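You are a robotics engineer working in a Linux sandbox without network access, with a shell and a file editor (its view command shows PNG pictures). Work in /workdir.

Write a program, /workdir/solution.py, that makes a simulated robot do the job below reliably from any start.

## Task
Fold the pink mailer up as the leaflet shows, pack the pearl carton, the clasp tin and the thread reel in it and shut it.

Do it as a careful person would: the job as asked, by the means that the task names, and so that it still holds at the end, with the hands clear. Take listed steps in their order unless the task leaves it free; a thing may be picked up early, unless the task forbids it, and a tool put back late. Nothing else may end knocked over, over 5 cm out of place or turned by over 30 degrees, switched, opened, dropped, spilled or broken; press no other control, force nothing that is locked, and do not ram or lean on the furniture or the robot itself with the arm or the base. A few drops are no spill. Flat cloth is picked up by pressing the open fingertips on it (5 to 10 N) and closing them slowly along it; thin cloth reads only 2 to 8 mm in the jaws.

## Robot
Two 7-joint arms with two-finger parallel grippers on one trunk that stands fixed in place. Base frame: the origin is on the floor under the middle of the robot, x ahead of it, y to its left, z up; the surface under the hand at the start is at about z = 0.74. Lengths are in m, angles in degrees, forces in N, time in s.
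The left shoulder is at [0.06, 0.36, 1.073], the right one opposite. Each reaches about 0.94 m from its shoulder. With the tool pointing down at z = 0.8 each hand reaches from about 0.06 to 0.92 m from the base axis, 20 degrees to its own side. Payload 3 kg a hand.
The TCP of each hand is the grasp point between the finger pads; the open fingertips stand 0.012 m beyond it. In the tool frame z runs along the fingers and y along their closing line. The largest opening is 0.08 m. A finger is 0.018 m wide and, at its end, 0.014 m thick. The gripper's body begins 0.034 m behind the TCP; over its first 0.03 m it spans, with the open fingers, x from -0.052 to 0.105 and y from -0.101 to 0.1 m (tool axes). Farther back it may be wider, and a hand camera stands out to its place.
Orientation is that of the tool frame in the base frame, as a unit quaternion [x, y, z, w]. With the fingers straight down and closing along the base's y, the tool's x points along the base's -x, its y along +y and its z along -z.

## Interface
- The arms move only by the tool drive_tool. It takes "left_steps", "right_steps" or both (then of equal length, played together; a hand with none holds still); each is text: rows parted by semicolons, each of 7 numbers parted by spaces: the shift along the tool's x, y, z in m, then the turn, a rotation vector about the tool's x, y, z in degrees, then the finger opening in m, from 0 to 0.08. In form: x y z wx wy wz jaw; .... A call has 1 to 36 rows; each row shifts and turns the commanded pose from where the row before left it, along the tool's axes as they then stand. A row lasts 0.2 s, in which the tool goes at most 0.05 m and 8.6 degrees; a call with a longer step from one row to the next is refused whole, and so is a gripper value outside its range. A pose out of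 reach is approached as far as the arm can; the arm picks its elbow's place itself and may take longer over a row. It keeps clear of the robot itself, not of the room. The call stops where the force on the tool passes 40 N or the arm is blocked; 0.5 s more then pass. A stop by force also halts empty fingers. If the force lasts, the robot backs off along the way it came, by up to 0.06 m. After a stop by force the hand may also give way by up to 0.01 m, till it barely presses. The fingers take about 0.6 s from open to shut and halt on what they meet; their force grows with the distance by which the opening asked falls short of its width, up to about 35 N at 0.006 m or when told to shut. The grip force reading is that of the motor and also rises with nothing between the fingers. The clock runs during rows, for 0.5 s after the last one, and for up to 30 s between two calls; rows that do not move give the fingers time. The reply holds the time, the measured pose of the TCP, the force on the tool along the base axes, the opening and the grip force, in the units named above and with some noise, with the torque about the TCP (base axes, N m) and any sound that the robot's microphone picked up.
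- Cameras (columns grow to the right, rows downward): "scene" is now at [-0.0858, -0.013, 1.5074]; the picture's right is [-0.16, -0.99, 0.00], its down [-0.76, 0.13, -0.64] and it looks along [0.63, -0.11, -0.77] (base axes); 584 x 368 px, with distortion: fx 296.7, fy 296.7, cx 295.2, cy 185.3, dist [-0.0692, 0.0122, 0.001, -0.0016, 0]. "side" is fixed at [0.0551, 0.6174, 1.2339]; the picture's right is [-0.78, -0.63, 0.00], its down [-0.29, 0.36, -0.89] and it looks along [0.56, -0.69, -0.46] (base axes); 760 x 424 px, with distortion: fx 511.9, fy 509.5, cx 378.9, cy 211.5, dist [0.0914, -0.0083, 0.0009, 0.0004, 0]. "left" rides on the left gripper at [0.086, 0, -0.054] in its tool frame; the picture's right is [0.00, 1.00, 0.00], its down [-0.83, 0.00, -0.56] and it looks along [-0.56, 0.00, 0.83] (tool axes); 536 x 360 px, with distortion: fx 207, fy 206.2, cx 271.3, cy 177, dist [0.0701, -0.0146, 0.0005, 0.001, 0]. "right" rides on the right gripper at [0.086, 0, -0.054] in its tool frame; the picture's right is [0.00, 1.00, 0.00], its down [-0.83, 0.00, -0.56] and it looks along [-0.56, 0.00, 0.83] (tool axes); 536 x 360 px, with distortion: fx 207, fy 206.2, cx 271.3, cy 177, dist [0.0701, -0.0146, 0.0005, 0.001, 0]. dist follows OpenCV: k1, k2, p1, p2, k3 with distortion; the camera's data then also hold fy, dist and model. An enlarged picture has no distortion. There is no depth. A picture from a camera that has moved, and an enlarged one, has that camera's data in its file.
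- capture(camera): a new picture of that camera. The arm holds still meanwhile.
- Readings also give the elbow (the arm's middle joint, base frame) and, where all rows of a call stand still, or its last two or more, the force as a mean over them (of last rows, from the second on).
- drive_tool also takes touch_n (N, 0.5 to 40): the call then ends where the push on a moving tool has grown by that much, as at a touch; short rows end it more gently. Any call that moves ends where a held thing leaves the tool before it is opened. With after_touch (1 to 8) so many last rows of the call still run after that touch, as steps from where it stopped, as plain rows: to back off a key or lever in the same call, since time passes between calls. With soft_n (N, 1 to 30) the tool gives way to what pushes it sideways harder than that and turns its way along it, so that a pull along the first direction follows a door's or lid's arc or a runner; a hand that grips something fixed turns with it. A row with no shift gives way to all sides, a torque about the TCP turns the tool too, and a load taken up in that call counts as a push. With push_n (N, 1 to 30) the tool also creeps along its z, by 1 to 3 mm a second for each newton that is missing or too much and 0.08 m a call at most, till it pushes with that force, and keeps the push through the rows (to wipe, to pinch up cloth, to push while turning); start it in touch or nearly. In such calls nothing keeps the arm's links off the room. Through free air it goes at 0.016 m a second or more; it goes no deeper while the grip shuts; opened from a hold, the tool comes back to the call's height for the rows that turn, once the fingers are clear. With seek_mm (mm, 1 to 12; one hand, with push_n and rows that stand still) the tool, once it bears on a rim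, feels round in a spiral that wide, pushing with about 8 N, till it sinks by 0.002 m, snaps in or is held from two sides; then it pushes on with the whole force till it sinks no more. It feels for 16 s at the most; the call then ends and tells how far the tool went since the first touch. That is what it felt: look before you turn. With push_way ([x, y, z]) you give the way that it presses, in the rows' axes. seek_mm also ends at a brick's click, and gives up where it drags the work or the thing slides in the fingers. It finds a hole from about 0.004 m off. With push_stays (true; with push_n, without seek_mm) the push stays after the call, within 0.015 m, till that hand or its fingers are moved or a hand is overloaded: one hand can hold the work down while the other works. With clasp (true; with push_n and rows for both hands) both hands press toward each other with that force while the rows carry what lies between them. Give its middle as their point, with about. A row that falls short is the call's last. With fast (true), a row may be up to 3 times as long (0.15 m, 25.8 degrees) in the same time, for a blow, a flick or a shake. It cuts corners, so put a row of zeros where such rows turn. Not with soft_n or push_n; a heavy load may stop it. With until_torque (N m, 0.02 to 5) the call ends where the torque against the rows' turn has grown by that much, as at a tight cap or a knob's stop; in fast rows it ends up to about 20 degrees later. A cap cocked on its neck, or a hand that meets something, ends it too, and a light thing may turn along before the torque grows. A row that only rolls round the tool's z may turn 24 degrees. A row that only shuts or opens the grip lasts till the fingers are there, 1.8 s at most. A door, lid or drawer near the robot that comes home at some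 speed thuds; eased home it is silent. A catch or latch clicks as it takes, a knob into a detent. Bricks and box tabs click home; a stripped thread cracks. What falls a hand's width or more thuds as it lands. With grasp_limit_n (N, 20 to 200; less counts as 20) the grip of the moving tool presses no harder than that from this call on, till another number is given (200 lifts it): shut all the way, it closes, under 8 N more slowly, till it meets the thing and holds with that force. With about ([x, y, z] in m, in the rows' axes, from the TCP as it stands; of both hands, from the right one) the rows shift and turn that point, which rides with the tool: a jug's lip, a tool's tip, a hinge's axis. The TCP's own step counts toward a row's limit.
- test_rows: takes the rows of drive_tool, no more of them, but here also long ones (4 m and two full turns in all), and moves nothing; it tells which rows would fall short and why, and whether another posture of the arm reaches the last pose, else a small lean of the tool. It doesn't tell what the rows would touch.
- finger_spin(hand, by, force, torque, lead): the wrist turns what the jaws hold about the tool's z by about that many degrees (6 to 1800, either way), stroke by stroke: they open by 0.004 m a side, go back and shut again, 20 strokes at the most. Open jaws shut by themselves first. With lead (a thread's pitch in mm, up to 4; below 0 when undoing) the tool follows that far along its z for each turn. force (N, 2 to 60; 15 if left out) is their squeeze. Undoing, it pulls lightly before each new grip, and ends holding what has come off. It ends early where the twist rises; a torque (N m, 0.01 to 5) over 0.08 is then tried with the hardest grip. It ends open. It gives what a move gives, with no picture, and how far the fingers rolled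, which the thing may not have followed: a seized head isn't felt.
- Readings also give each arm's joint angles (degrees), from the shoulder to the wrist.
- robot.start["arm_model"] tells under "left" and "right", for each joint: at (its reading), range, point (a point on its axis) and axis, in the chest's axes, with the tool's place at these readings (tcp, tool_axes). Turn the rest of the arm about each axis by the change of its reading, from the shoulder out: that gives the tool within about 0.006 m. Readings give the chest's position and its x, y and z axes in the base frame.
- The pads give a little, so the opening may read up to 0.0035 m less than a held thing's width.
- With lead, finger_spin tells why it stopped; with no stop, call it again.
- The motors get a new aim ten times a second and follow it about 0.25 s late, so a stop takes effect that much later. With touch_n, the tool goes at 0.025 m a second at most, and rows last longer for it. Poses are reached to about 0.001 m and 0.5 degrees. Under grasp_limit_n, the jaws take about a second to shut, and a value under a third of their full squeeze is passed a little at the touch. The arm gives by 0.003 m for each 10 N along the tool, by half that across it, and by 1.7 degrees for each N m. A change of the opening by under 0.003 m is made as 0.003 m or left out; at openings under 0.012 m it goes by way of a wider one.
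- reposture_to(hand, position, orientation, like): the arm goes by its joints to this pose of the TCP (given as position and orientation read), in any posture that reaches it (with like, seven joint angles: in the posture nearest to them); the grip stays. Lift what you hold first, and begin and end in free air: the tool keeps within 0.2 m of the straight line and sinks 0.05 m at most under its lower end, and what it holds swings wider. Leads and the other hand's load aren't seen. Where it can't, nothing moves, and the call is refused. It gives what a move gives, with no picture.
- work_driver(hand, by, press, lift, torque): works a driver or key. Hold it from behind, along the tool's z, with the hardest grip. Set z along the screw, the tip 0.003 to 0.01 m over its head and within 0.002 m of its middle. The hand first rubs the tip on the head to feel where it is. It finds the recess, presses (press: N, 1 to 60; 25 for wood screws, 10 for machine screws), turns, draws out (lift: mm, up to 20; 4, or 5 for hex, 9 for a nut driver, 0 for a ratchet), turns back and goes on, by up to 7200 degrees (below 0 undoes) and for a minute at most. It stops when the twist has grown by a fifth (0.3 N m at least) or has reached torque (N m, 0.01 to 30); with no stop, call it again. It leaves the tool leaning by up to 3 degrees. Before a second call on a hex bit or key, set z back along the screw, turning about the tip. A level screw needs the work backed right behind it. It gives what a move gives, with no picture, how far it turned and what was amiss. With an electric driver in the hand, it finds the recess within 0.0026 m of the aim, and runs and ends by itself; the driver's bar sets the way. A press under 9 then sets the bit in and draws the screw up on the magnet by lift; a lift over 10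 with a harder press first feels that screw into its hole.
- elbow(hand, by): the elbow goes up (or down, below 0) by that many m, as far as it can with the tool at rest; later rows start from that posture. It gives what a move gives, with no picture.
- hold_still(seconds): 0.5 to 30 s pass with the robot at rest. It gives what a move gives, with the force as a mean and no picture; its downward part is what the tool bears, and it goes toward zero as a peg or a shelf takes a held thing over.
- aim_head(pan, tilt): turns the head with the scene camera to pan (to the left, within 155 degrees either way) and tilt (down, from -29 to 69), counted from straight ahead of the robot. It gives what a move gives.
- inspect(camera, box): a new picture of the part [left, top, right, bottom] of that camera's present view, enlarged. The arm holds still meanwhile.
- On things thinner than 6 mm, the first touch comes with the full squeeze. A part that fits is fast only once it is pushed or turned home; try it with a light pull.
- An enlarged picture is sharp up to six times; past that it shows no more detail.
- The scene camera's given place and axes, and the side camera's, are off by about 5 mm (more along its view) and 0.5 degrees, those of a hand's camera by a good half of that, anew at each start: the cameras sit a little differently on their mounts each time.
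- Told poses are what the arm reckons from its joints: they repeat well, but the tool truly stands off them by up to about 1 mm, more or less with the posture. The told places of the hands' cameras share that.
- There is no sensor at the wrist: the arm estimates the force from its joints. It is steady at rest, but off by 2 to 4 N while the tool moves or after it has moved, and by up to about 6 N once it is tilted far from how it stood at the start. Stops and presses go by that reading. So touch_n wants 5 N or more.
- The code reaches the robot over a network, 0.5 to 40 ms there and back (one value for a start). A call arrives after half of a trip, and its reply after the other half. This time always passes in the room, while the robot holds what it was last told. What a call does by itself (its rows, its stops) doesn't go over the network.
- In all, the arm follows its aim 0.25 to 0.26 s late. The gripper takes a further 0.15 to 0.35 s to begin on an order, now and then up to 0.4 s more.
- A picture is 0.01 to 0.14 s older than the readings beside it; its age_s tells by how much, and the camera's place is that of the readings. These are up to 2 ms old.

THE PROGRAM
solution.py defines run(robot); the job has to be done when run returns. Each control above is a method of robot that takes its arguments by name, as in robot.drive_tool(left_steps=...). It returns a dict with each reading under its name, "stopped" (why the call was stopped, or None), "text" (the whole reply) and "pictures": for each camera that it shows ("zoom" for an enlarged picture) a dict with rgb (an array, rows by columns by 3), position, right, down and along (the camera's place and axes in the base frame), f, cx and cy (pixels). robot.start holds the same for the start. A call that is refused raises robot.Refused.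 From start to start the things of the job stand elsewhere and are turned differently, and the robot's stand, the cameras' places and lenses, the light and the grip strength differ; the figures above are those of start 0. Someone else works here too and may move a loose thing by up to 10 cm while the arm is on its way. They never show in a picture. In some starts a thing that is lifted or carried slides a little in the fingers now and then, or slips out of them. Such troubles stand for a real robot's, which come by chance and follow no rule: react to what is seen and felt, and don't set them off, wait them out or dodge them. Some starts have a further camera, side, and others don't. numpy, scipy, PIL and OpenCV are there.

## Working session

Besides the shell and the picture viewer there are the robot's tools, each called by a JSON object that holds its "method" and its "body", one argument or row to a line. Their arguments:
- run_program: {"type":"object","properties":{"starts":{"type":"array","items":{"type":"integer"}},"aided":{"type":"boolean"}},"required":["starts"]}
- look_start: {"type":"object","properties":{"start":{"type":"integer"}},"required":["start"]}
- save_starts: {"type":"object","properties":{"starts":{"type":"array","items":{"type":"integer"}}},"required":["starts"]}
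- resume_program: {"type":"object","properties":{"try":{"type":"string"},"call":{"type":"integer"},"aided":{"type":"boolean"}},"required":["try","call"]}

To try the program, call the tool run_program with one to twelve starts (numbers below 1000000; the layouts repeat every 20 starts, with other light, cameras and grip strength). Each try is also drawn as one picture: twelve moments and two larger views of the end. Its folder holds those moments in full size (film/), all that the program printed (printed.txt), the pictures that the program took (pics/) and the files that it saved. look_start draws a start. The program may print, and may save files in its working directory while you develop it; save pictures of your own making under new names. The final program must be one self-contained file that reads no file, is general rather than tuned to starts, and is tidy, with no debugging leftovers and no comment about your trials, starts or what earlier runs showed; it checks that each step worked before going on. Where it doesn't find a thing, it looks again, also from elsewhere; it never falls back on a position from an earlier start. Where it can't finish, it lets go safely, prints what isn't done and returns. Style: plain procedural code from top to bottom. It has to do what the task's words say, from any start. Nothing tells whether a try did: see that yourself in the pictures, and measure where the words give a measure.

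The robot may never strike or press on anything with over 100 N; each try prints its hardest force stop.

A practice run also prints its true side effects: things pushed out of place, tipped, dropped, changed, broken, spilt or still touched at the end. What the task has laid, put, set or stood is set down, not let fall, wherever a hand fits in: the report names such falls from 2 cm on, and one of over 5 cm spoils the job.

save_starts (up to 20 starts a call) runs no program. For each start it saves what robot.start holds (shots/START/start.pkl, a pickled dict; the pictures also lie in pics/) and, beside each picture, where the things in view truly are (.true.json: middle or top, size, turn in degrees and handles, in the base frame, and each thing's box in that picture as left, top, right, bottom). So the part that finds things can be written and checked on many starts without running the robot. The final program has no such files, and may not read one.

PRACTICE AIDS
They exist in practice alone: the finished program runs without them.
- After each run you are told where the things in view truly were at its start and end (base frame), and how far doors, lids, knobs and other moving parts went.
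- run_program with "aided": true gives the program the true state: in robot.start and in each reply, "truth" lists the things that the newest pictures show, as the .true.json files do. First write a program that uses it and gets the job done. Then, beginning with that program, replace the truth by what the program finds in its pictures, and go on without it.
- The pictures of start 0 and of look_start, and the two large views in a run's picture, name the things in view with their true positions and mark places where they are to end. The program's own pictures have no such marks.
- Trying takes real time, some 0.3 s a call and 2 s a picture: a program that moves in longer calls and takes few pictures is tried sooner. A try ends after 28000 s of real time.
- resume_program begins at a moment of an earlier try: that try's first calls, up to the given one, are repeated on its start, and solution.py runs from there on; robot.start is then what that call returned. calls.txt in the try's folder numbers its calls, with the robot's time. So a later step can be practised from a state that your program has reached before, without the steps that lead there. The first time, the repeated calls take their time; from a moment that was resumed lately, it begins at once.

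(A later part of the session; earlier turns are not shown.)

```bash
cd /workdir && cat src/dev.py; cat show.sh; ls runs | tail -20; ls runs/095_start93; grep -n "" runs/095_start93/log.txt | sed -n '/pack/,$p' | cut -c1-200 | head -90
```

```text
import pickle, traceback
np.set_printoptions(precision=1, suppress=True, linewidth=200)
def log(*a):
    with open('log.txt','a') as f: print(*a,file=f)
def truth():
    t=S.now.get('truth',[])
    return {x['name']:x for x in (t['things'] if isinstance(t,dict) else t)}
SEEN={}
def part(n): return truth().get('pink mailer '+n)
def ang(n):
    t=part(n); return t['now'] if t else float('nan')
def true_box():
    m=truth()['pink mailer']; yaw=m['yaw']
    return np.array([m['centre'][0],m['centre'][1],yaw],float)
def angs():
    T=truth(); o=[]
    for n,t in T.items():
        if 'moves' in t and abs(t['now'])>1.5 and not (abs(t['now']-90)<1.2 and ('ear' in n or 'outer' in n)) and not ('wing' in n and -8<t['now']<0): o.append(''.join(w[0] for w in n.split()[2:]).upper()+'=%.0f'%t['now'])
    m=T.get('pink mailer')
    if m: o.append('M(%.0f %.0f %.0f y%.0f t%s)'%(*to_box(m['centre'])*1000,wrap(m['yaw']-S.box[2]),m['tilt']))
    return ' '.join(sorted(o))
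def status(tag='',hands='lr'):
    s='%-8s'%tag
    for h in HANDS:
        if h[0] in hands:
            s+=' %s[%.1f %.1f %.1f] F[%.0f %.0f %.0f]'%(h[0],*to_box(felt(h))*1000,*spin(-S.box[2]).apply(S.now[h+'_contact_force']))
            if gap(h)>0.0005: s+=' g%.1f'%(gap(h)*1000)
    ex=[l for l in S.now['text'].split('\n') if l and not l.startswith(('clock','left_','right_','chest','head pan','left joints allow','right joints allow','stopped in','stops so far'))]
    log(s,angs(),' / '.join(ex)[:200])
def proj(cam,P):
    d=np.atleast_2d(P)-cam['position']; z=d@cam['along']; x=d@cam['right']/z; y=d@cam['down']/z
    if 'dist' in cam:
        k1,k2,p1,p2,k3=cam['dist']; r2=x*x+y*y; f=1+r2*(k1+r2*(k2+r2*k3))
        x,y=x*f+2*p1*x*y+p2*(r2+2*x*x),y*f+p1*(r2+2*y*y)+2*p2*x*y
    return np.c_[cam['f']*x+cam['cx'],cam.get('fy',cam['f'])*y+cam['cy']]
CAM={}
def shot(cam,p=None,r=0.2):
    if p is None or cam not in CAM or cam in HANDS:
        r_=S.robot.capture(camera=cam); CAM[cam]=r_['pictures'][cam]; S.now=dict(S.now,truth=r_.get('truth',[]))
        if p is None: return CAM[cam]
    c=CAM[cam]; P=to_base(p); u=proj(c,P)[0]; s=c['f']*r/((P-c['position'])@c['along']); h,w=c['rgb'].shape[:2]
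    box=[int(max(0,u[0]-s)),int(max(0,u[1]-s*h/w)),int(min(w,u[0]+s)),int(min(h,u[1]+s*h/w))]
    r_=S.robot.inspect(camera=cam,box=box); return r_['pictures']['zoom']
def save(name):
    pickle.dump((S.aim,S.box,{k:{a:b for a,b in v.items()} for k,v in CAM.items()},{k:v for k,v in S.__dict__.items() if k not in('robot','now','aim','box','model','scene','last')}),open('state_%s.pkl'%name,'wb')); log('SAVED',name,'clock',S.now['clock'],'call',S.calls)
def load(path):
    S.aim,S.box,c,o=pickle.load(open('/workdir/runs/'+path,'rb')); CAM.update(c); S.__dict__.update(o); S.scene=view_of('scene',CAM['scene'])
class Proxy:
    def __init__(s,r): s.r=r; s.start=r.start; s.Refused=r.Refused; S.calls=0; S.elbow=0
    def __getattr__(s,n):
        f=getattr(s.r,n)
        def call(**k):
            o=f(**k); S.calls+=1
            if n in('capture','inspect'): S.last=o
            if n=='capture' and k['camera']=='scene': CAM['scene']=o['pictures']['scene']
            if 'right_elbow' in o:
                if o['right_elbow'][1]<min(S.elbow-0.003,-0.392): log('ELBOW %.0f'%(o['right_elbow'][1]*1000),n)
                S.elbow=o['right_elbow'][1]
            if n!='test_rows':
                ex=[l for l in o['text'].split('\n') if re.search('leant|thud|slid|slip|left the tool|crack|touch',l) and not l.startswith('stops so far')]
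                if ex: log('TEXT',S.calls,' / '.join(ex)[:200])
            return o
        return call
def trouble(e):
    log('TROUBLE',str(e)[:160],[f.name+':%d'%f.lineno for f in traceback.extract_tb(e.__traceback__)][1:-1]); status('abort'); joints()
    if hasattr(S,'scene'): look('scene',to_base((0,0,0.05)),0.3)
def note(x): S.score=x
def good_truth(name):
    t=S.last.get('truth',[]); t={x['name']:x for x in (t['things'] if isinstance(t,dict) else t)}.get(name)
    return t and (np.array(t['centre'])*1000,t['yaw'])
_insist=insist
def insist(words,*a):
    log('==',words,'t=%.0f'%S.now['clock']); _insist(words,*a); save(str([w for w,*_ in STEPS].index(words)))
def stages(a=0,b=99):
    for step in STEPS[a:b]: insist(*step)
_run=run
def run(robot):
    if 'arm_model' not in robot.start: robot.start['arm_model']=pickle.load(open('/workdir/shots/0/start.pkl','rb'))['arm_model']
    for k in ('scene','side'):
        if k in robot.start.get('pictures',{}): CAM[k]=robot.start['pictures'][k]
    try:
        if 'job' not in globals(): return _run(Proxy(robot))
        begin(Proxy(robot)); job()
    except Trouble as e: trouble(e)
    except Exception: log(traceback.format_exc()[-700:])
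import re
def probe(ways):
    ways={h:[unwound(h,q) for q in (w if isinstance(w,list) else [w])] for h,w in ways.items()}
    n=max(map(len,ways.values())); ways={h:w+[w[-1]]*(n-len(w)) for h,w in ways.items()}
    try: t=S.robot.test_rows(**{h+'_steps':rows_of(S.aim[h],w) for h,w in ways.items()})['text']
    except S.robot.Refused as e: return 'REFUSED '+str(e)[:100]
    t=' / '.join(l for l in t.split('\n') if l and not l.startswith(('clock','left_','right_','chest','head pan','left joints allow','right joints allow')))
    for a,b in (('the arm would meet','meets'),(' degrees','d'),('short by ',''),(' hand',''),('would fall short','short'),('approached as far as the arm can','')): t=t.replace(a,b)
    return t[:260]
_go=go
def go(ways,*a,**k):
    try: _go(ways,*a,**k)
    except Trouble as e:
        if 'fell short' in str(e) or 'out of reach' in str(e):
            log('PROBE',probe({h:(w[-1] if isinstance(w,list) else w) for h,w in ways.items()}),*[np.round(S.now[h+'_joint angles']) for h in ways])
        raise
_swing=swing
def swing(h,q,*a,**k):
    _swing(h,q,*a,**k); log('swing',h,np.round(S.now[h+'_joint angles']),'err',(felt(h)-q.p)*1000,angs())
def joints(): log('J',*[np.round(S.now[h+'_joint angles']).astype(int).tolist() for h in HANDS])

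def compare(tag,box,share,angles,loose):
    S.now=dict(S.now,truth=S.last.get('truth',[]))
    try: e=true_box()-box; e[2]=wrap(e[2]); e=e*[1000,1000,1]
    except KeyError: e=None
    log('LOOK',tag,'%.2f'%share,box*[1000,1000,1],'err',e,*['%s %.0f'%(''.join(w[0] for w in n.split()).upper(),angles[n]) for n in loose])
#!/bin/bash
R=$(ls -d /workdir/runs/$1 /workdir/runs/$1_* 2>/dev/null| head -1); echo "# $(basename $R)"
sed 's/[LR]IW=\(8[89]\|9[0-3]\) //g; s/[LR]WT=\(8[7-9]\|9[01]\) //g; s/  */ /g' $R/log.txt | grep -v '^SAVED' | grep -E "${2:-.}" | grep -Ev "${3:-^swing}" | cut -c1-${W:-200}
[ -z "$2" ] && grep SAVED $R/log.txt | awk '{printf "%s=%s ",$2,$6}'; echo
093_start51
093_start54
093_start56
093_start57
093_start58
093_start59
094_start60
094_start61
094_start62
094_start63
094_start66
094_start67
094_start70
094_start72
094_start73
094_start75
095_start80
095_start81
095_start82
095_start93
calls.txt
film
film.png
log.txt
pics
printed.txt
solution.py
state_0.pkl
state_1.pkl
state_2.pkl
state_3.pkl
state_4.pkl
state_5.pkl
state_6.pkl
state_7.pkl
state_8.pkl
state_placed.pkl
134:== pack the pearl carton t=666
135:swing right [-37. -25.  64. 166.  41.  36. -23.] err [ 0.4 -0.5  0. ] LIW=89 LWT=90 M(3 1 1 y-1 t0) RWT=89
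136:GOOD pearl carton 0.82 [ 359. -266.   12.] [ 343. -266.   12.] (array([ 345., -266.,  759.]), 13.0)
137:floor    r[469.0 -151.3 10.6] F[1 -3 20] g69.6 LIW=89 LWT=90 M(3 1 1 y-1 t0) 
138:grip     r[468.9 -151.2 15.6] F[1 -0 -0] g48.9 LIW=89 LWT=90 M(3 1 1 y-1 t0) 
139:SABOTAGE pearl carton
140:TROUBLE forced drop ['pack:1124']
141:abort    l[-415.0 16.4 240.3] F[-2 -0 -2] g29.4 r[260.1 0.5 49.8] F[-1 -0 1] BW=89 FW=89 M(3 1 1 y-1 t0) RIW=90 RWT=89 
142:J [59, -16, -88, 131, -21, 52, -75] [-93, -38, 132, 128, 51, 34, 1]
143:swing right [ 62. -10. -42. 140.  -9.  48. -64.] err [-0.1 -0.1 -0.3] LWT=90 M(3 1 1 y-1 t0) RIW=90 RWT=89
144:LOOK  0.84 [489.  204.6 -89.4] err [ 1.  -2.6 -0.6]
145:swing right [ 37.  14.  -1. 133.  -2.  31.  37.] err [-0.2 -0.2  0. ] BW=89 FW=89 M(3 1 1 y-1 t0) RIW=90 RWT=89
146:INSIDE pearl carton 0.00 (array([495., -55., 749.]), 2.0)
147:swing right [ 34.  16.   2. 130.   3.  37.  33.] err [ 0.1 -0.2 -0.2] BW=89 FW=89 LWT=90 M(3 1 1 y-1 t0) RIW=90 RWT=89
148:GOOD pearl carton 0.78 [485. -50.   0.] [487. -54.   4.] (array([495., -55., 749.]), 2.0)
149:floor    r[258.4 -4.3 5.9] F[1 0 0] g70.2 BW=89 FW=89 M(3 1 1 y-1 t0) RIW=90 RWT=89 
150:grip     r[258.5 -4.3 6.0] F[1 1 0] g48.9 BW=89 FW=89 M(3 1 1 y-1 t0) RIW=90 RWT=89 
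151:LOOK put 0.82 [489.1 204.7 -89.3] err [ 0.9 -2.7 -0.7]
152:low      r[-30.0 0.1 22.4] F[1 0 1] g48.9 BW=89 FW=89 LIW=89 LWT=90 M(1 1 1 y-1 t0) RIW=90 RWT=89 
153:INSIDE pearl carton 0.99 (array([497., 235., 752.]), -1.0)
154:SAVED 7 clock 739.8 call 307
155:== pack the clasp tin t=740
156:swing right [-49. -21.  60. 166.  41.  34.  18.] err [-0.1 -0.1 -0.2] LIW=89 LWT=90 M(-4 -0 1 y-1 t0)
157:GOOD clasp tin 0.76 [ 379. -346.    0.] [ 361. -344.    0.] (array([ 363., -344.,  758.]), 9.0)
158:ELBOW -403 drive_tool
159:ELBOW -414 drive_tool
160:floor    r[547.3 -135.1 10.4] F[2 -4 21] g70.2 LIW=89 LWT=90 M(-4 -0 1 y-1 t0) 
161:grip     r[547.7 -134.3 15.5] F[1 -1 0] g47.7 LIW=89 LWT=90 M(-4 -0 1 y-1 t0) 
162:SABOTAGE clasp tin
163:TROUBLE forced drop ['pack:1124']
164:abort    l[-415.0 15.9 240.2] F[-3 -1 0] g29.4 r[461.4 -94.2 50.0] F[1 -0 -0] LWT=90 M(-4 -0 1 y-1 t0) RWT=89 
165:J [59, -16, -88, 131, -21, 52, -75] [-36, 12, 44, 161, -31, 14, 69]
166:swing right [ 62. -10. -42. 140.  -9.  48. -64.] err [-0.6 -0.3 -0.7] LWT=90 M(-4 -0 1 y-1 t0) RIW=90 RWT=89
167:LOOK  0.85 [487.4 211.4 -90. ] err [ 1.6 -2.4  0. ]
168:swing right [ 38.  14.  -1. 133.  -2.  31.  38.] err [ 0.3 -0.2  0. ] BW=89 FW=89 M(2 2 1 y0 t0) RIW=90 RWT=89
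169:INSIDE clasp tin 0.17 (array([ 438., -251.,  748.]), 90.0)
170:swing right [ 23.  -2.  -6. 156.   2.  30.  15.] err [-0.   0.9  0.1] LWT=90 M(2 2 1 y0 t0) RIW=90 RWT=89
171:GOOD clasp tin 0.65 [ 431. -244.    0.] [ 431. -252.    0.] (array([ 438., -251.,  748.]), 90.0)
172:floor    r[463.1 -55.9 6.0] F[1 0 1] g69.9 LWT=90 M(2 2 1 y0 t0) RIW=90 RWT=89 
173:grip     r[463.3 -55.9 6.0] F[1 0 1] g47.7 LWT=90 M(2 2 1 y0 t0) RIW=90 RWT=89 
174:LOOK put 0.86 [487.5 211.4 -90.1] err [ 1.5 -2.4  0.1]
175:low      r[31.2 0.1 22.4] F[1 -0 1] g47.7 BW=89 FW=89 LIW=89 M(2 2 1 y0 t0) RIW=90 RWT=89 
176:INSIDE clasp tin 1.00 (array([495., 180., 751.]), 90.0)
177:SAVED 8 clock 813.3 call 344
178:== pack the thread reel t=813
179:swing right [-44. -14.  37. 166.  21.  30.  17.] err [-0.3 -0.  -0.6] LIW=89 LWT=90 M(5 2 1 y0 t0)
180:GOOD thread reel 0.93 [ 381. -426.    0.] [ 367. -424.    0.] (array([ 367., -425.,  758.]), 9.0)
181:ELBOW -413 drive_tool
182:ELBOW -431 drive_tool
183:TROUBLE stopped in row 4 (right hand): the force on the tool passed its limit at 40 N (the readings are from after the stop); the commanded pose is now the measured one ['pack:1121', 'take_good:10
184:abort    l[-408.4 12.2 240.1] F[-1 -1 -2] g29.4 r[635.6 -120.1 10.7] F[-0 -0 1] g69.9 LIW=89 LWT=90 M(5 2 1 y0 t0) 
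185:J [59, -16, -88, 131, -21, 52, -75] [-33, 15, 13, 165, -24, 4, 48]
186:swing right [ 63. -10. -43. 140.  -9.  48. -63.] err [0.1 0.  0. ] LWT=90 M(5 2 1 y0 t0) RIW=90 RWT=89
187:LOOK  0.84 [486.9 209.2 -89.7] err [ 2.1 -3.2 -0.3]
188:swing right [ 37.  14.  -1. 133.  -2.  31.  38.] err [-0.1 -0.1 -0.2] BW=89 FW=89 M(3 2 1 y-0 t0) RIW=90 RWT=89
189:INSIDE thread reel 0.00 (array([ 367., -425.,  758.]), 9.0)
190:swing right [  8. -14. -22. 169. -13.  29.  -2.] err [-0.4 -0.3  0.3] LIW=89 LWT=90 M(3 2 1 y-0 t0)
191:GOOD thread reel 0.89 [ 369. -422.    0.] [ 367. -422.    0.] (array([ 367., -425.,  758.]), 9.0)
192:floor    r[630.5 -122.7 10.4] F[-0 -3 17] g69.9 LIW=89 LWT=90 M(3 2 1 y-0 t0) 
193:grip     r[630.3 -122.5 15.7] F[1 1 0] g46.5 LIW=89 LWT=90 M(3 2 1 y-0 t0) 
194:SABOTAGE thread reel
195:TEXT 369 heard: thud
196:TROUBLE forced drop ['pack:1124']
197:abort    l[-410.8 15.2 240.1] F[-2 -0 -1] g29.4 r[150.8 1.2 95.1] F[0 0 0] BW=89 FW=89 LWT=90 M(3 2 1 y-0 t0) RIW=90 RWT=89 
198:J [59, -16, -88, 131, -21, 52, -75] [53, 27, -9, 118, 4, 34, 42]
199:swing right [ 62. -10. -42. 140.  -9.  48. -63.] err [-0.4 -0.1  0.2] LWT=90 M(3 2 1 y-0 t0) RIW=90 RWT=89
200:LOOK  0.85 [487.1 209.  -89.5] err [ 1.9 -3.  -0.5]
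201:swing right [ 38.  14.  -2. 133.  -1.  31.  37.] err [ 0.1  0.  -0.1] BW=89 FW=89 M(3 2 1 y-0 t0) RIW=90 RWT=89
202:INSIDE thread reel 0.00 (array([490.,  58., 748.]), 10.0)
203:swing right [ 44.  25.   1. 114.  -0.  44.   0.] err [-0.5 -0.4  0.1] BW=89 FW=89 LWT=90 M(3 2 1 y-0 t0) RIW=90 RWT=89
204:GOOD thread reel 0.90 [479.  60.   0.] [481.  54.   0.] (array([490.,  58., 748.]), 10.0)
205:TROUBLE stopped in row 7 (right hand): the force on the tool changed by as much as was asked; the commanded pose now lies on the row's line, as far along as the tool go ['pack:1121', 'take_good:10
206:abort    l[-410.7 16.0 240.2] F[-2 -0 -1] g29.4 r[154.1 -6.7 19.6] F[0 0 2] g66.9 BW=89 FW=89 LIW=89 M(3 2 1 y-0 t0) RIW=90 RWT=89 
207:J [59, -16, -88, 131, -21, 52, -75] [43, 37, 2, 113, -1, 34, 0]
208:swing right [ 63. -10. -43. 140.  -9.  48. -64.] err [ 0.4 -0.5 -0.2] LWT=90 M(3 2 1 y-0 t0) RIW=90 RWT=89
209:LOOK  0.85 [486.5 208.8 -89.5] err [ 2.5 -2.8 -0.5]
210:swing right [ 37.  14.  -1. 133.  -2.  31.  37.] err [ 0.1 -0.1 -0.7] BW=89 FW=89 M(3 3 1 y-1 t0) RIW=90 RWT=89
211:INSIDE thread reel 0.00 (array([490.,  58., 748.]), 10.0)
212:swing right [ 43.  24.   1. 118.   5.  38.  85.] err [ 0. -0.  0.] BW=89 FW=89 LWT=90 M(2 4 1 y0 t0) RIW=90 RWT=89
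213:GOOD thread reel 0.90 [479.  60.   0.] [485.  62.   0.] (array([490.,  58., 748.]), 10.0)
214:TROUBLE stopped in row 4 (right hand): the force on the tool passed its limit at 43 N (the readings are from after the stop); the commanded pose is now the measured one ['pack:1121', 'take_good:10
215:abort    l[-412.6 18.1 239.0] F[-3 1 -2] g29.4 r[142.5 7.3 97.1] F[-1 1 -2] g66.9 BW=90 FW=89 LWT=90 M(4 14 1 y8 t0) RIW=90 RLW=-10 RWT=89 
216:J [59, -16, -88, 131, -21, 52, -75] [42, 26, 2, 120, 6, 27, 84]
217:swing right [ 62. -10. -42. 140.  -9.  48. -63.] err [ 0.4 -0.1  0.1] LWT=90 M(4 14 1 y8 t0) RIW=90 RLW=-10 RWT=89
218:LOOK  0.69 [497.6 207.4 -80.8] err [ 3.4 -2.4 -0.2]
219:swing right [ 33.  20.  -0. 124.  -1.  34.  25.] err [ 0.5 -0.5 -0.1] BW=90 FW=89 M(3 3 1 y-0 t0) RIW=90 RLW=-10 RWT=89
220:INSIDE thread reel 0.00 (array([490.,  58., 748.]), 10.0)
221:TROUBLE four tries to pack the thread reel have failed ['job:1552', 'insist:1490']
222:abort    l[-406.8 68.3 240.1] F[-1 -1 -1] g29.4 r[199.9 -0.3 124.7] F[-0 0 0] g69.9 BW=90 FW=89 LWT=90 M(3 3 1 y-0 t0) RIW=90 RLW=-10 RWT=89 
223:J [59, -16, -88, 131, -21, 52, -75] [37, 23, 2, 119, -3, 36, 31]
```

```bash
cd /workdir && grep -n "TROUBLE stopped in row 4" runs/095_start93/log.txt | cut -c150-400; grep -n "def take_good" -A22 runs/095_start93/solution.py | head -30; sed -n '345,356p' runs/095_start93/calls.txt | cut -c1-330; echo; grep -h "^floor" runs/09[0-5]*/log.txt | awk '{print $2,$3,$4,$5,$6,$7}' | sed 's/.*F\[//; s/\]//' | awk '{print $3}' | sort -n | uniq -c; grep -h ELBOW runs/09[0-5]*/log.txt | awk '{print $2}' | sort -n | uniq -c | head -20
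```

```text
is now the measured one ['pack:1121', 'take_good:1076', 'go:1514', 'go:162']
is now the measured one ['pack:1121', 'take_good:1074', 'go:1514', 'go:162']
1062:def take_good(name):
1063-    """Hover over a good till the hand's camera has it right below, feel for the floor beside it, and grip it."""
1064-    wide = GOODS[name].width + 0.02
1065-    for _ in range(4):
1066-        last = S.places[name]
1067-        swing('right', over_good(name, 0.12, wide), 0)
1068-        go({'right': over_good(name, 0.12, wide)}, rest=2)
1069-        seen = find_good(look('right'), name, last, 0.16)
1070-        log('GOOD', name, '%.2f' % S.score, last * [1000, 1000, 1], seen if seen is None else seen * [1000, 1000, 1], good_truth(name))
1071-        S.places[name] = search_good(name) if seen is None else seen
1072-        if seen is not None and np.linalg.norm(seen[:2] - last[:2]) < 0.03:
1073-            break
1074-    go({'right': over_good(name, 0.042, wide)}, v=0.02)
1075-    go({'right': over_good(name, BOARD + GRIP_ABOVE, wide)}, v=0.004, touch_n=8)
1076-    go({'right': over_good(name, GRIP_ABOVE, wide)}, v=0.003, rest=1)
1077-    floor = BOARD * (felt('right')[2] > TABLE + GRIP_ABOVE + 0.002)
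1078-    status('floor', 'r')
1079-    go({'right': over_good(name, floor + GRIP_ABOVE, wide)})
1080-    go({'right': over_good(name, floor + GRIP_ABOVE, 0)}, rest=7, grasp_limit_n=20)
1081-    status('grip', 'r')
1082-    if not holds(name):
1083-        raise Trouble('the %s is not in the jaws' % name)
1084-
345 816.6 s reposture_to
346 817.7 s drive_tool
347 817.7 s capture
348 819.1 s drive_tool
349 821.0 s drive_tool
350 822.2 s drive_tool
351 822.2 s inspect
352 826.9 s drive_tool
353 831.2 s reposture_to
354 831.2 s inspect
355 834.7 s reposture_to
356 838.2 s drive_tool

      1 0
      2 1
      1 2
      1 6
      1 7
      2 8
      5 9
      5 10
     10 11
      6 12
     11 13
     12 14
     12 15
      5 16
      3 17
      2 18
      1 19
      1 20
      1 21
      1 -431
      4 -428
      1 -427
      1 -423
      1 -419
      1 -414
      1 -413
      1 -403
      1 -400
      1 -393
```

```bash
cd /workdir && cat src/place.py src/side.py src/lid.py; W=190 ./show.sh 095_start80 | sed -n '/pack the pearl/,$p' | grep -v "^J " | head -70
```

```text
# Sliding the flat blank to where it can be folded

PIVOT = np.array([0, 0.045, 0])
DRAG_SPOTS = np.array([(x, y, 0) for x, y in (
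    (0, 0), (0, -0.08), (0, 0.08), (0, 0.14), (0, 0.2), (-0.06, 0), (0.06, 0), (-0.12, 0), (0.12, 0), (-0.18, 0), (0.18, 0),
    (-0.07, -0.085), (0.07, -0.085), (-0.07, 0.085), (0.07, 0.085), (-0.06, 0.18), (0.06, 0.18))])


def spots_at(pivot, yaw):
    return np.array([*pivot, TABLE]) + spin(yaw).apply(DRAG_SPOTS - PIVOT)


def drag_stroke(pivot, yaw):
    """Slide the flat blank under two fingertip corners, till its pivot point and heading are as given."""
    start = to_base(PIVOT)[:2]
    steps = np.linspace(0, 1, 6)
    path = np.array([spots_at(start + f * (pivot - start), S.box[2] + f * (yaw - S.box[2])) for f in steps])
    risk = {}
    for h in HANDS:
        reach = np.linalg.norm(path[:, :, :2] - SHOULDER[h], axis=2)
        risk[h] = np.max([0.36 - reach, reach - 0.76, S.edge + 0.04 - path[:, :, 0], 0 * reach], axis=(0, 1))
    apart = (path[:, :, None, 1] - path[:, None, :, 1]).min(axis=0)
    score = np.minimum(apart, 0.24) - 10 * (risk['left'][:, None] + risk['right'][None, :])
    spot = dict(zip(HANDS, np.unravel_index(score.argmax(), score.shape)))
    side = {'left': 1, 'right': -1}
    corner = lambda h, k, z: pose(path[k, spot[h]] + [0, 0, z], 90 * side[h], 14, 14 * side[h], 0, (HALF, 0.012 * side[h]))
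    travel({h: corner(h, 0, 0.06) for h in HANDS}, v=0.045, w=8)
    go({h: corner(h, 0, 0.007) for h in HANDS}, v=0.012)
    go({h: corner(h, 0, 0) for h in HANDS}, v=0.003)
    go({h: [corner(h, k, 0) for k in range(1, len(steps))] for h in HANDS}, v=0.018)
    unpress(*HANDS, by=0.06)


def place_blank(pivot, yaw):
    for _ in range(10):
        find_mailer()
        shift, turn = pivot - to_base(PIVOT)[:2], wrap(yaw - S.box[2])
        if np.linalg.norm(shift) < 0.015 and abs(turn) < 4:
            return
        if np.linalg.norm(shift) > 0.04:
            turn = 0
        turn /= np.ceil(abs(turn) / 50 + 1e-6)
        drag_stroke(pivot, S.box[2] + turn)
    raise Trouble('the blank could not be slid into place')


def clear_of_board(near, far, width):
    """How far to the left the middle of something this wide has to be, between these distances ahead."""
    return S.board[(S.board[:, 0] > near) & (S.board[:, 0] < far), 1].max(initial=-1) + width


def calibrate():
    """The flat blank, seen by a hand's camera from three sides, shows how the cameras truly sit."""
    views = [mailer_view()]
    for az in (-180, -90, 0):
        swing('right', pose(to_base((0, 0.06, 0.22)) + (0.07 * cd(az), 0.07 * sd(az), 0), az))
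        views.append(hand_view())
    S.box = fit(views, S.box, S.angles, cameras=('scene', 'right'), reaches=(0.02, 0.012, 0.006, 0.003, 0.003))[0]
    S.calibrated = True
    log('MOUNTS', *[S.mounts[c] * 1000 for c in S.mounts])
    find_mailer()


def lay_out():
    """Turn the blank so that its lid points away, and draw it near till its front wall hangs over the table's edge."""
    if abs(wrap(S.box[2] + 90)) > 12:
        x = S.edge + 0.2
        beside = np.sqrt(np.maximum(0.285 ** 2 - (S.board[:, 0] - x) ** 2, 0))
        place_blank(np.array([x, (S.board[:, 1] + beside).max(initial=0.2)]), -90)
    place_blank(np.array([S.edge + 0.13, max(0.16, clear_of_board(0, S.edge + 0.17, 0.25))]), -90)
    S.edge = find_edge(look('scene'))
    calibrate()


# The side walls

def brace(hand):
    """Hold both walls upright. While the other hand steadies the front wall, this hand's underside draws
    the folded back ear down and toward it, and its jaws take the front wall over."""
    grip = SimpleNamespace(hand=hand, x=0.074, r=0.0155, lean=10)
    over = lambda y, z, jaw=0.08: on_front(grip, 91.5, jaw, (0, y, z))
    take_front(other(hand), 74, 0.044, 25)
    reach(hand, over(-0.01, 0.09))
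    go({hand: over(-0.01, 0.085)}, rest=2)
    go({hand: [over(0.002, 0.016), over(0.03, 0.014)]}, v=0.01)
    go({hand: over(0.03, 0.002)}, v=0.003)
    status('touch')
    go({hand: [over(y, y / 15, 0.006 + 2.45 * y) for y in np.linspace(0.0285, 0, 20)] + [over(0, 0, 0)]}, rest=6)
    status('brace')
    check_pinch(hand)
    let_go(other(hand))
    status('alone', hand[0])


def hold_front(hand, angle):
    """Pinch the front wall of the box near this hand's corner."""
    grip = SimpleNamespace(hand=hand, x=0.055, r=0.04, lean=20)
    reach(hand, on_front(grip, angle, 0.05, r=0.12))
    go({hand: on_front(grip, angle, 0.04, r=0.09)}, v=0.01)
    go({hand: on_front(grip, angle, 0.04)}, v=0.012)
    go({hand: on_front(grip, angle)}, rest=5)
    status('hold', hand[0])
    check_pinch(hand)


def let_go(hand):
    """Open the jaws on the front wall, and draw the hand up and aside."""
    go({hand: shifted(hand, (0, 0.0003, 0), 0.04)}, rest=3, slack=0.02)
    q = S.aim[hand]
    clear = pose(q.p + turn_of(q.a).apply((0, 0, -0.06)), *q.a, q.jaw, q.on)
    go({hand: [clear, moved(clear, hand, 0.13, -0.03, 0.02)]}, v=0.015)


def at_side_edge(hand, angle, clear=0.0):
    """The flank of a slanted finger against the far edge of the side wall, which stands straight out at this angle."""
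    edge = folded('right inner', (0.219 + clear, -0.029), {'right outer': angle})[0]
    return sided(hand, edge, 0, np.interp(angle, (30, 80), (22, 12)), on=(-HALF, 0, TIP - 0.018))


def tipped(q, share):
    return turned(q, (0, 0.054, 0), (-26 * share, 0, 0))


def raise_side_wall(hand):
    """The holding hand tips the mailer, so that a finger gets under the side wall and stands it up."""
    holder, held = other(hand), S.aim[other(hand)]

    def finger(angle, share, clear=0.0):
        q = at_side_edge(hand, angle, clear)
        q.p = tipped(q, share).p
        return q
    swing(hand, moved(at_side_edge(hand, 0, 0.03), hand, 0, 0, 0.13))
    go({holder: [tipped(held, share) for share in (0.33, 0.67, 1)]}, v=0.008)
    go({hand: [finger(0, 1, 0.03), finger(0, 1, 0.003)]}, v=0.015)
    status('under')
    steps = ((0, 1), (6, 1), (12, 1), (18, 0.75), (24, 0.4), (30, 0))
    go({hand: [finger(*step) for step in steps], holder: [tipped(held, share) for _, share in steps]}, v=0.008)
    go({hand: [at_side_edge(hand, a) for a in range(40, 91, 10)]}, v=0.012, rest=5)
    status('a90')


def roll_over(hand):
    """One finger of the open hand lays the inner wall over the ears."""
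    def finger(roll, jaw=0.08):
        top = min(0.85 * roll, 90)
        spot = folded('right inner', (0.2, 0, CARD / 2), {'right outer': 90, 'right top': top, 'right inner': roll - top})[0]
        return sided(hand, spot, -90, 0, 0, jaw, (0, jaw / 2 + 0.012))
    go({hand: [touching(hand, 'right inner', (0.2, 0), {'right outer': 90}, az) for az in (0, -45, -90)]}, v=0.01)
    go({hand: [finger(0, jaw) for jaw in np.linspace(0, 0.08, 11)]}, rest=2)
    go({hand: [finger(roll) for roll in range(15, 91, 15)]}, v=0.005)
    go({hand: shifted(hand, (0, 0, -0.012))}, v=0.003)
    status('p110')
    q = seen_from(S.aim[hand], np.array([0, 0.04 * SIDE[hand], TIP]))
    go({hand: [pose(q.p, *q.a, jaw, (0, jaw / 2 * SIDE[hand])) for jaw in np.linspace(0.076, 0.04, 10)]}, rest=3)


def astride(hand, x, z, jaw):
    return sided(hand, (x, 0.002, z), -90, jaw=jaw)


def press_tabs(hand, is_braced, jaw):
    """The jaws squeeze the inner wall upright, and the hand's underside presses its tabs into their slots."""
    go({hand: astride(hand, 0.082, 0.024, 0.019)}, v=0.002, rest=2)
    go({hand: astride(hand, 0.083, 0.024, 0.014)}, rest=3)
    go({hand: astride(hand, 0.0845, 0.025, jaw)}, rest=5)
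    status('squeeze')
    if gap(hand) > 0.0115:
        raise Trouble('the inner wall does not stand upright')
    go({hand: astride(hand, 0.0845, 0.024, 0.014)}, rest=3)
    if is_braced:
        go({other(hand): shifted(other(hand), (0, 0.0003, 0), 0.008)}, rest=4)
    go({hand: astride(hand, 0.0845, 0.019, 0.014)}, v=0.002, rest=2)
    go({hand: astride(hand, 0.0845, 0.0188, 0.007)}, rest=6)
    bear(hand, 22)
    status('press', hand[0])
    go({hand: shifted(hand, (0, 0, 0.0003), 0.02)}, rest=5, slack=0.02)
    status('open', hand[0])


def latch_side_wall(hand, is_braced):
    """Take the side wall between the fingers, and press it down till its tabs click."""
    clicks = S.clicks
    go({hand: [astride(hand, 0.07, 0.05, 0.04), astride(hand, 0.07, 0.024, 0.04)]}, v=0.004)
    go({hand: [astride(hand, 0.09 - jaw / 2, 0.024, jaw) for jaw in (0.036, 0.032, 0.028, 0.024)]}, rest=2)
    if not is_braced:
        let_go(other(hand))
    for jaw in (0.0095, 0.0095, 0.0085, 0.0085, 0.0075, 0.0075, 0.0065, 0.0065):
        try:
            press_tabs(hand, is_braced, jaw)
        except Trouble as why:
            print('Pressing the tabs in: %s' % why)
            log('AGAIN', str(why)[:100])
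        if felt(hand)[2] < TABLE + 0.014:
            raise Trouble('the side wall is not between the fingers')
        if S.clicks > clicks:
            break
    if is_braced:
        let_go(other(hand))
    bear(hand, 27)
    status('home', hand[0])
    go({hand: astride(hand, 0.0845, 0.1, 0.03)}, v=0.008)
    go({hand: moved(S.aim[hand], hand, 0.15, -0.02, 0.03)})
    log('CLICKS', S.clicks - clicks)
    if S.clicks > clicks:
        S.latched.add(hand)


# The lid

LID_JAW = 0.066
LID_SLANT = 55


def lid_angles(lid, tuck=0, wing=0):
    return {'back': 89, 'lid': lid, 'tuck': tuck, 'right wing': wing}


def folding(hand, panel, spot, angles, tx, ty=0, behind=0.0, clear=0.0):
    """The nearer finger's tip on a spot of a flap's outer face (given for the right side), the other one behind the lid."""
    point, beyond = folded(panel, [(*spot, CARD / 2 + clear), (*spot, 1)], angles)
    out = (beyond - point) / np.linalg.norm(beyond - point)
    turn = turn_of((0, tx, ty))
    tip = point + out * (np.abs(turn.inv().apply(out)) @ (HALF, 0.006, 0))
    back, beyond = folded('lid', [(0, 0.2, CARD / 2), (0, 0.2, 1 + CARD / 2)], angles)
    jaw = min((tip - back) @ (beyond - back) / (turn.apply((0, 1, 0)) @ (beyond - back)) - 0.006 + behind, 0.08)
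    return sided(hand, tip, 0, tx, ty, jaw, (0, jaw / 2 + 0.006))


def start_tuck(hand):
    """The jaws pinch the flap and bend it forward."""
    def pinch(lid, tuck, jaw=0.0, up=0.0):
        point = folded('tuck', (0.04, 0.241 + up), lid_angles(lid, tuck))[0]
        return turned(sided(hand, point, 0, 10, 0, jaw), point, (lid + tuck - 1, 0, 0))
    reach(hand, pinch(0, 0, 0.07, 0.07))
    go({hand: [pinch(0, 0, 0.07, 0.06), pinch(0, 0, 0.07)]}, v=0.01)
    go({hand: pinch(0, 0)}, rest=5, grasp_limit_n=200)
    check_pinch(hand)
    go({hand: [pinch(-0.12 * tuck, tuck) for tuck in range(8, 79, 10)]}, w=5, rest=15)
    go({hand: [pinch(-5, 65), pinch(0, 42)]}, w=5)
    go({hand: pinch(0, 41, 0.04)}, rest=3)
    away = pinch(0, 41, 0.04, 0.05)
    go({hand: [away, moved(away, hand, 0.05, 0, 0.03), sided(hand, (0.18, 0.02, 0.25), 0, 30, 10, 0.04)]}, v=0.02)
    status('t41', '')


def crease_wing(hand, most):
    """One finger of the open hand folds the wing round, and the jaws press it on to the lid, well past its place."""
    def finger(wing, clear=0.0):
        spot = np.interp(wing, (100, 150), (0.117, 0.109)), 0.176
        return folding(hand, 'right wing', spot, lid_angles(0, 0, wing), 70, 0, np.interp(wing, (100, 140), (0.02, 0)), clear)
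    start = finger(0, 0.02)
    swing(hand, moved(start, hand, 0.07, 0, 0.04))
    go({hand: [moved(start, hand, 0.06, 0, 0.03), start]}, v=0.012, rest=2)
    go({hand: [finger(wing) for wing in np.linspace(0, most, 24)]}, v=0.006, rest=50)
    status('most', hand[0])
    go({hand: [finger(wing) for wing in np.linspace(most - 10, 85, 8)] + [moved(finger(85), hand, 0.08, 0, 0.03)]}, v=0.008)
    status('rest', '')


def hold_side(hand):
    """Pinch a side wall near its front end, clear of the folded wing."""
    on_wall = lambda jaw, up=0.0: sided(hand, (0.0845, -0.03 - up * sd(20), 0.046 + up * cd(20)), -90, 20, 0, jaw)
    reach(hand, on_wall(0.03, 0.09))
    go({hand: [on_wall(0.03, 0.05), on_wall(0.03)]}, v=0.01)
    go({hand: on_wall(0)}, rest=7, grasp_limit_n=20)
    status('hold', hand[0])
    check_pinch(hand, 0.009)


def tuck_in(hand, lid, tuck):
    """One finger folds the flap down; then the jaws, astride the lid's edge, steer it in behind the front wall."""
    def finger(lid, tuck, up=0.0):
        outer = 0.012 * (tuck + lid < 45)
        spot = folded('tuck', (0, 0.2606 + outer, CARD / 2 + up), lid_angles(lid, tuck))[0]
        return sided(hand, spot, 0, 0, max(lid, 15) - LID_SLANT, LID_JAW, (0, LID_JAW / 2 + outer))
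    swing(hand, moved(finger(lid, tuck, 0.04), hand, 0.2, 0, 0.01))
    go({hand: [finger(lid, tuck, up) for up in (0.04, 0.012)]}, v=0.02, rest=2)
    go({hand: [finger(lid, angle) for angle in np.linspace(tuck, 100, 6)] + [finger(max(lid, 12), 112)]}, v=0.005)
    status('l12', hand[0])
    for lids in ((18, 24, 30), (36, 42, 48), (52, 56), (60, 64)):
        go({hand: [finger(angle, 114) for angle in lids if angle > lid] or finger(lid, 114)}, v=0.004, w=4)
        status('l%d' % lids[-1], hand[0])


def press_lid(hand):
    """The finger on the lid stays there and presses it home, while the hand tilts the other one over the front wall."""
    def finger(lid, r, jaw=0.08):
        spot = folded('lid', (0, 0.117 + r, CARD / 2), lid_angles(lid))[0]
        return sided(hand, spot, 0, 0, np.interp(lid, (64, 80), (9, -10)), jaw, (0, -jaw / 2))
    go({hand: [finger(lid, 0.034, min(LID_JAW + 0.001 * (lid - 64), 0.08)) for lid in range(65, 81)]})
    status('l80', hand[0])
    go({hand: [finger(lid, 0.034) for lid in range(82, 97, 2)]}, rest=5)
    status('l96', hand[0])
    go({hand: [finger(75, 0.034), finger(80, 0.07)]}, v=0.005)
    status('off', hand[0])
    go({hand: finger(96, 0.07)}, v=0.003, rest=10)
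    status('down', hand[0])
    go({hand: [finger(86, 0.07), moved(finger(86, 0.07), hand, 0, 0, 0.03)]}, v=0.004)
    go({hand: moved(finger(86, 0.07), hand, 0.12, 0, 0.08)})
    status('end', hand[0])
== pack the pearl carton t=643
GOOD pearl carton 0.79 [ 617. -218. 100.] [ 627. -228. 100.] (array([ 628., -228., 759.]), -80.0)
floor r[429.1 134.0 10.8] F[1 -2 12] g69.9 M(0 1 1 y-0 t0) 
grip r[429.8 133.1 16.2] F[-1 1 1] g48.7 M(0 1 1 y-0 t0) 
SABOTAGE pearl carton
TROUBLE forced drop ['pack:1124']
abort l[-418.9 12.5 240.3] F[0 0 1] g30.4 r[259.5 -0.4 49.9] F[1 0 2] BW=89 FW=89 M(0 1 1 y-0 t0) 
LOOK 0.84 [490.6 201.1 -89.5] err [ 1.4 -0.1 -0.5]
INSIDE pearl carton 0.00 (array([493., -58., 749.]), -179.0)
GOOD pearl carton 0.82 [483. -56. 0.] [483. -58. 0.] (array([493., -58., 749.]), -179.0)
floor r[258.8 -9.4 5.6] F[2 1 2] g70.2 BW=89 FW=89 M(0 1 1 y-0 t0) 
grip r[258.8 -9.4 5.6] F[2 1 3] g48.7 BW=89 FW=89 M(0 1 1 y-0 t0) 
LOOK put 0.83 [490.7 201.1 -89.5] err [ 1.3 -0.1 -0.5]
low r[-30.3 0.1 22.1] F[1 0 1] g48.7 BW=89 FW=89 M(0 1 1 y-0 t0) 
INSIDE pearl carton 0.98 (array([501., 231., 752.]), -179.0)
== pack the clasp tin t=710
GOOD clasp tin 0.73 [ 539. -232. 0.] [ 549. -242. 0.] (array([ 550., -242., 758.]), -84.0)
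floor r[443.7 54.9 10.8] F[0 -4 16] g69.9 M(-4 1 1 y-0 t0) 
grip r[443.7 55.1 16.0] F[-0 0 1] M(-4 1 1 y-0 t0) 
TROUBLE the clasp tin is not in the jaws ['pack:1121']
abort l[-419.0 12.6 240.2] F[1 1 1] g30.4 r[443.7 55.1 16.0] F[-0 0 1] M(-4 1 1 y-0 t0) 
LOOK 0.88 [490.3 205.3 -89.7] err [ 1.7 -0.3 -0.3]
INSIDE clasp tin 0.12 (array([ 625., -208., 758.]), -83.0)
GOOD clasp tin 0.73 [ 623. -208. 0.] [ 623. -208. 0.] (array([ 625., -208., 758.]), -83.0)
floor r[413.3 132.0 10.8] F[1 -4 11] g69.9 M(0 2 1 y-0 t0) 
grip r[413.9 130.8 15.9] F[2 1 1] g47.6 M(0 2 1 y-0 t0) 
SABOTAGE clasp tin
TROUBLE forced drop ['pack:1124']
abort l[-414.9 11.7 240.0] F[0 1 0] g30.4 r[367.9 92.1 49.5] F[-0 1 3] M(0 2 1 y-0 t0) 
LOOK 0.86 [489.9 205.1 -89.8] err [ 2.1 -0.1 -0.2]
INSIDE clasp tin 0.18 (array([ 587., -139., 748.]), -94.0)
GOOD clasp tin 0.58 [ 575. -136. 0.] [ 579. -140. 0.] (array([ 587., -139., 748.]), -94.0)
floor r[344.3 89.1 10.1] F[3 -3 11] g69.6 BW=89 M(0 2 1 y-0 t0) 
grip r[344.5 88.3 16.6] F[-0 0 3] g45.8 BW=89 M(0 2 1 y-0 t0) 
TEXT 338 stopped in row 2 (right hand): the held thing left the tool; the commanded pose is now the measured one
TROUBLE stopped in row 2 (right hand): the held thing left the tool; the commanded pose is now the measured one ['pack:1124', 'put_good:1544', 'put_good:1103', 'go:1514', 'go:162']
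abort l[-415.1 11.4 240.1] F[1 1 1] g30.4 r[345.3 88.1 43.0] F[-1 2 1] g22.3 BW=89 M(0 2 1 y-0 t0) 
LOOK 0.87 [489.9 205.1 -89.8] err [ 2.1 -0.1 -0.2]
INSIDE clasp tin 0.19 (array([ 579., -132., 748.]), -91.0)
GOOD clasp tin 0.71 [ 567. -130. 0.] [ 573. -128. 0.] (array([ 579., -132., 748.]), -91.0)
floor r[333.7 82.3 6.3] F[-1 0 1] g70.2 BW=89 M(0 2 1 y-0 t0) 
grip r[333.7 82.4 6.3] F[-1 0 1] g47.3 BW=89 M(0 2 1 y-0 t0) 
LOOK put 0.87 [489.9 205.3 -89.8] err [ 2.1 -0.3 -0.2]
low r[31.0 0.8 22.1] F[1 -0 4] g47.3 BW=89 FW=89 M(0 2 1 y-0 t0) 
INSIDE clasp tin 1.00 (array([498., 172., 751.]), -44.0)
== pack the thread reel t=834
GOOD thread reel 0.93 [ 461. -230. 0.] [ 469. -242. 0.] (array([ 470., -242., 758.]), -84.0)
floor r[447.2 -22.4 10.9] F[2 -5 15] g67.6 M(6 1 1 y-0 t0) 
grip r[447.1 -22.3 15.7] F[0 1 2] g46.7 M(6 1 1 y-0 t0) 
SABOTAGE thread reel
TROUBLE forced drop ['pack:1124']
abort l[-414.8 11.9 240.1] F[-0 0 0] g30.4 r[150.5 0.8 95.1] F[2 1 1] BW=89 FW=89 M(6 1 1 y-0 t0) 
LOOK 0.87 [489.7 199.4 -89.6] err [ 1.3 -0.4 -0.4]
INSIDE thread reel 0.00 (array([496., 55., 748.]), -38.0)
GOOD thread reel 0.83 [487. 56. 0.] [487. 52. 0.] (array([496., 55., 748.]), -38.0)
TROUBLE stopped in row 7 (right hand): the force on the tool changed by as much as was asked; the commanded pose now lies on the row's line, as far along as the tool go ['pack:1121', 'take_g
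abort l[-420.8 13.2 240.0] F[-0 1 1] g30.4 r[146.7 -2.5 20.9] F[0 1 2] g67.3 BW=89 FW=89 M(-3 1 1 y-0 t0) 
LOOK 0.85 [489.7 201.7 -89.8] err [ 1.3 0.3 -0.2]
INSIDE thread reel 0.00 (array([496., 55., 748.]), -38.0)
GOOD thread reel 0.90 [487. 56. 0.] [489. 48. 0.] (array([496., 55., 748.]), -38.0)
TROUBLE stopped in row 7 (right hand): the force on the tool changed by as much as was asked; the commanded pose now lies on the row's line, as far along as the tool go ['pack:1121', 'take_g
abort l[-418.5 12.0 240.0] F[-0 0 0] g30.4 r[153.2 -0.9 20.8] F[0 0 4] g67.3 BW=89 FW=89 M(-0 1 1 y-0 t0) 
LOOK 0.84 [489.7 201.6 -89.7] err [ 1.3 0.4 -0.3]
INSIDE thread reel 0.00 (array([496., 55., 748.]), -38.0)
GOOD thread reel 0.90 [487. 56. 0.] [491. 58. 0.] (array([496., 55., 748.]), -38.0)
TROUBLE stopped in row 4 (right hand): the force on the tool passed its limit at 47 N (the readings are from after the stop); the commanded pose is now the measured one ['pack:1121', 'take_g
abort l[-418.5 12.0 241.0] F[1 -1 0] g30.4 r[139.5 12.8 103.2] F[1 -0 2] g67.3 BW=90 FW=89 M(1 16 1 y10 t0) RLW=-8 
LOOK 0.70 [502.6 200.7 -79.8] err [ 3.4 0.3 -0.2]
INSIDE thread reel 0.00 (array([496., 55., 748.]), -38.0)
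TROUBLE four tries to pack the thread reel have failed ['job:1552', 'insist:1490']
```

View /workdir/runs/095_start93/film.png

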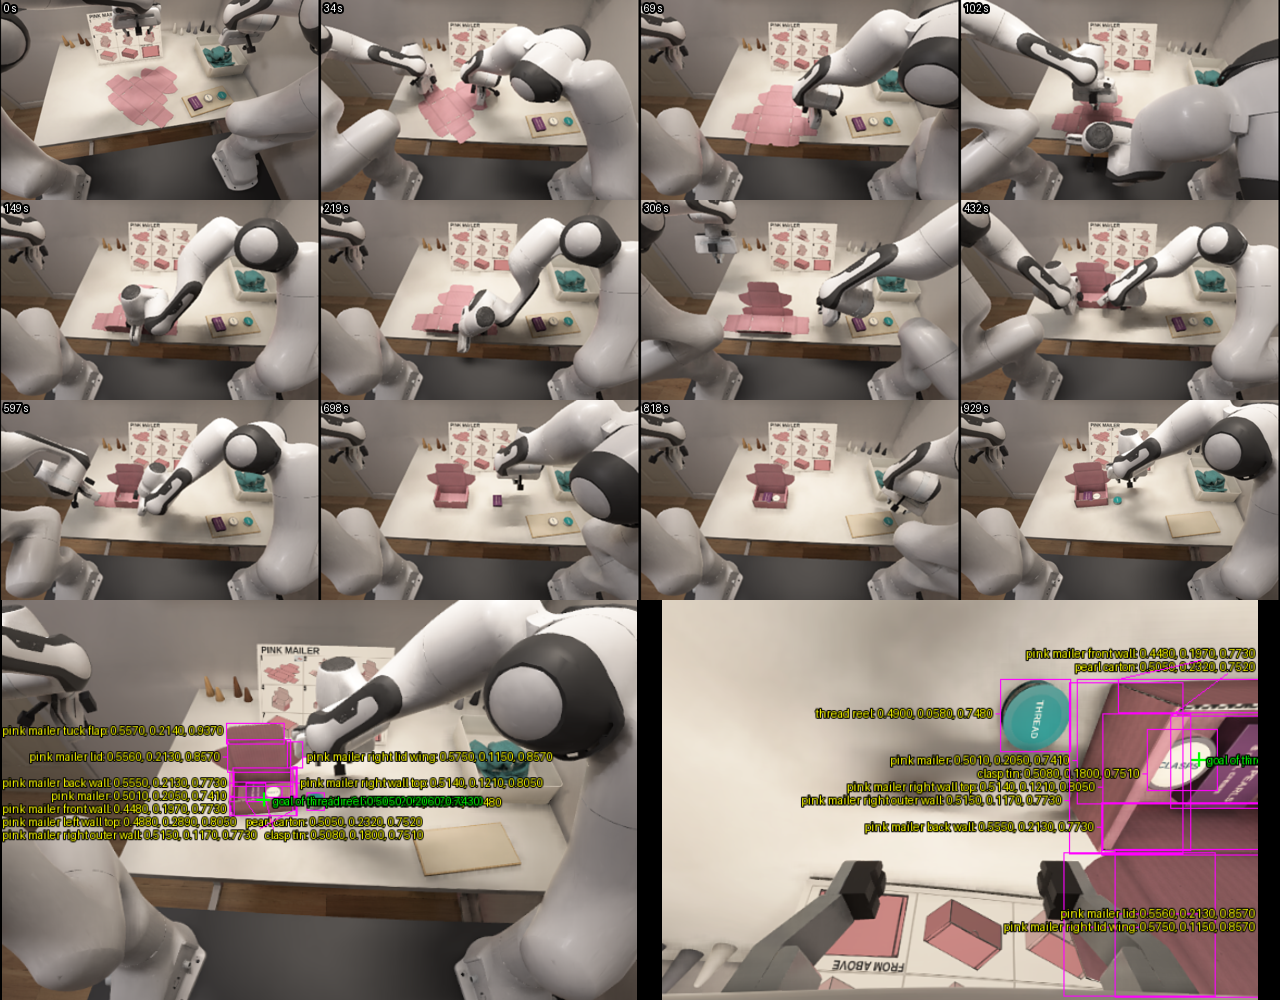

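```bash
cd /workdir && for f in runs/09[0-5]*/log.txt; do grep -H -B2 -A2 "ELBOW" $f | grep -E "ELBOW|floor|GOOD|TROUBLE" | sed 's/runs\///; s/\/log.txt//' | cut -c1-130; done; echo; grep -H "^floor" runs/09[0-5]*/log.txt | sed 's/runs\///; s/\/log.txt//' | awk '{gsub(/\]/,"",$7); if ($7>=16) print $1,$2,$3,$4,$5,$6,$7}'; ls *.md notes* 2>/dev/null; ls
```

```text
092_start21:ELBOW -428 drive_tool
092_start22:ELBOW -423 drive_tool
092_start26:ELBOW -427 drive_tool
092_start27:ELBOW -428 drive_tool
092_start31:ELBOW -428 drive_tool
092_start32:ELBOW -419 drive_tool
092_start35:ELBOW -428 drive_tool
093_start49:ELBOW -393 reposture_to
095_start81:ELBOW -400 drive_tool
095_start93-GOOD clasp tin 0.76 [ 379. -346.    0.] [ 361. -344.    0.] (array([ 363., -344.,  758.]), 9.0)
095_start93:ELBOW -403 drive_tool
095_start93:ELBOW -414 drive_tool
095_start93-floor    r[547.3 -135.1 10.4] F[2 -4 21] g70.2 LIW=89 LWT=90 M(-4 -0 1 y-1 t0) 
095_start93-GOOD thread reel 0.93 [ 381. -426.    0.] [ 367. -424.    0.] (array([ 367., -425.,  758.]), 9.0)
095_start93:ELBOW -413 drive_tool
095_start93:ELBOW -431 drive_tool
095_start93-TROUBLE stopped in row 4 (right hand): the force on the tool passed its limit at 40 N (the readings are from after the

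090_start0:floor r[423.5 141.6 10.2] F[1 -2 8
090_start10:floor r[395.2 52.9 10.7] F[-0 -3 7
090_start10:floor r[334.1 106.3 10.7] F[1 -4 8
090_start13:floor r[462.9 -154.0 10.6] F[-1 -2 18
090_start13:floor r[541.0 -137.0 10.6] F[-2 -5 19
090_start13:floor r[622.4 -132.3 10.5] F[-1 -4 18
092_start21:floor r[412.5 -90.7 10.6] F[2 -4 16
092_start26:floor r[379.3 1.2 10.6] F[2 -4 17
092_start27:floor r[386.3 -120.2 10.8] F[2 -4 16
093_start42:floor r[378.2 104.9 10.6] F[1 -5 9
093_start42:floor r[388.5 25.8 10.8] F[-1 -3 9
093_start43:floor r[417.5 -100.7 10.6] F[-0 -3 17
093_start48:floor r[380.9 270.8 10.5] F[0 -2 6
093_start48:floor r[369.4 190.4 10.3] F[-0 -4 9
093_start51:floor r[396.7 76.8 11.2] F[0 -5 9
093_start56:floor r[355.2 -75.9 10.8] F[2 -5 16
093_start57:floor r[525.0 24.0 11.2] F[1 -6 16
095_start80:floor r[258.8 -9.4 5.6] F[2 1 2
095_start80:floor r[443.7 54.9 10.8] F[0 -4 16
095_start82:floor r[378.1 97.4 11.1] F[0 -2 9
095_start93:floor r[469.0 -151.3 10.6] F[1 -3 20
095_start93:floor r[547.3 -135.1 10.4] F[2 -4 21
095_start93:floor r[630.5 -122.7 10.4] F[-0 -3 17
__pycache__
chk.py
exp
final.sh
final_094.py
geo.py
kin.py
last.sh
lib.py
lint.py
mk.sh
mont.py
parts.py
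pics
runs
shots
show.sh
solution.py
src
src_090
src_092
src_093
src_094
start0
t1.py
t2.py
tl.py
topview.py
tv.py
vis.py
```

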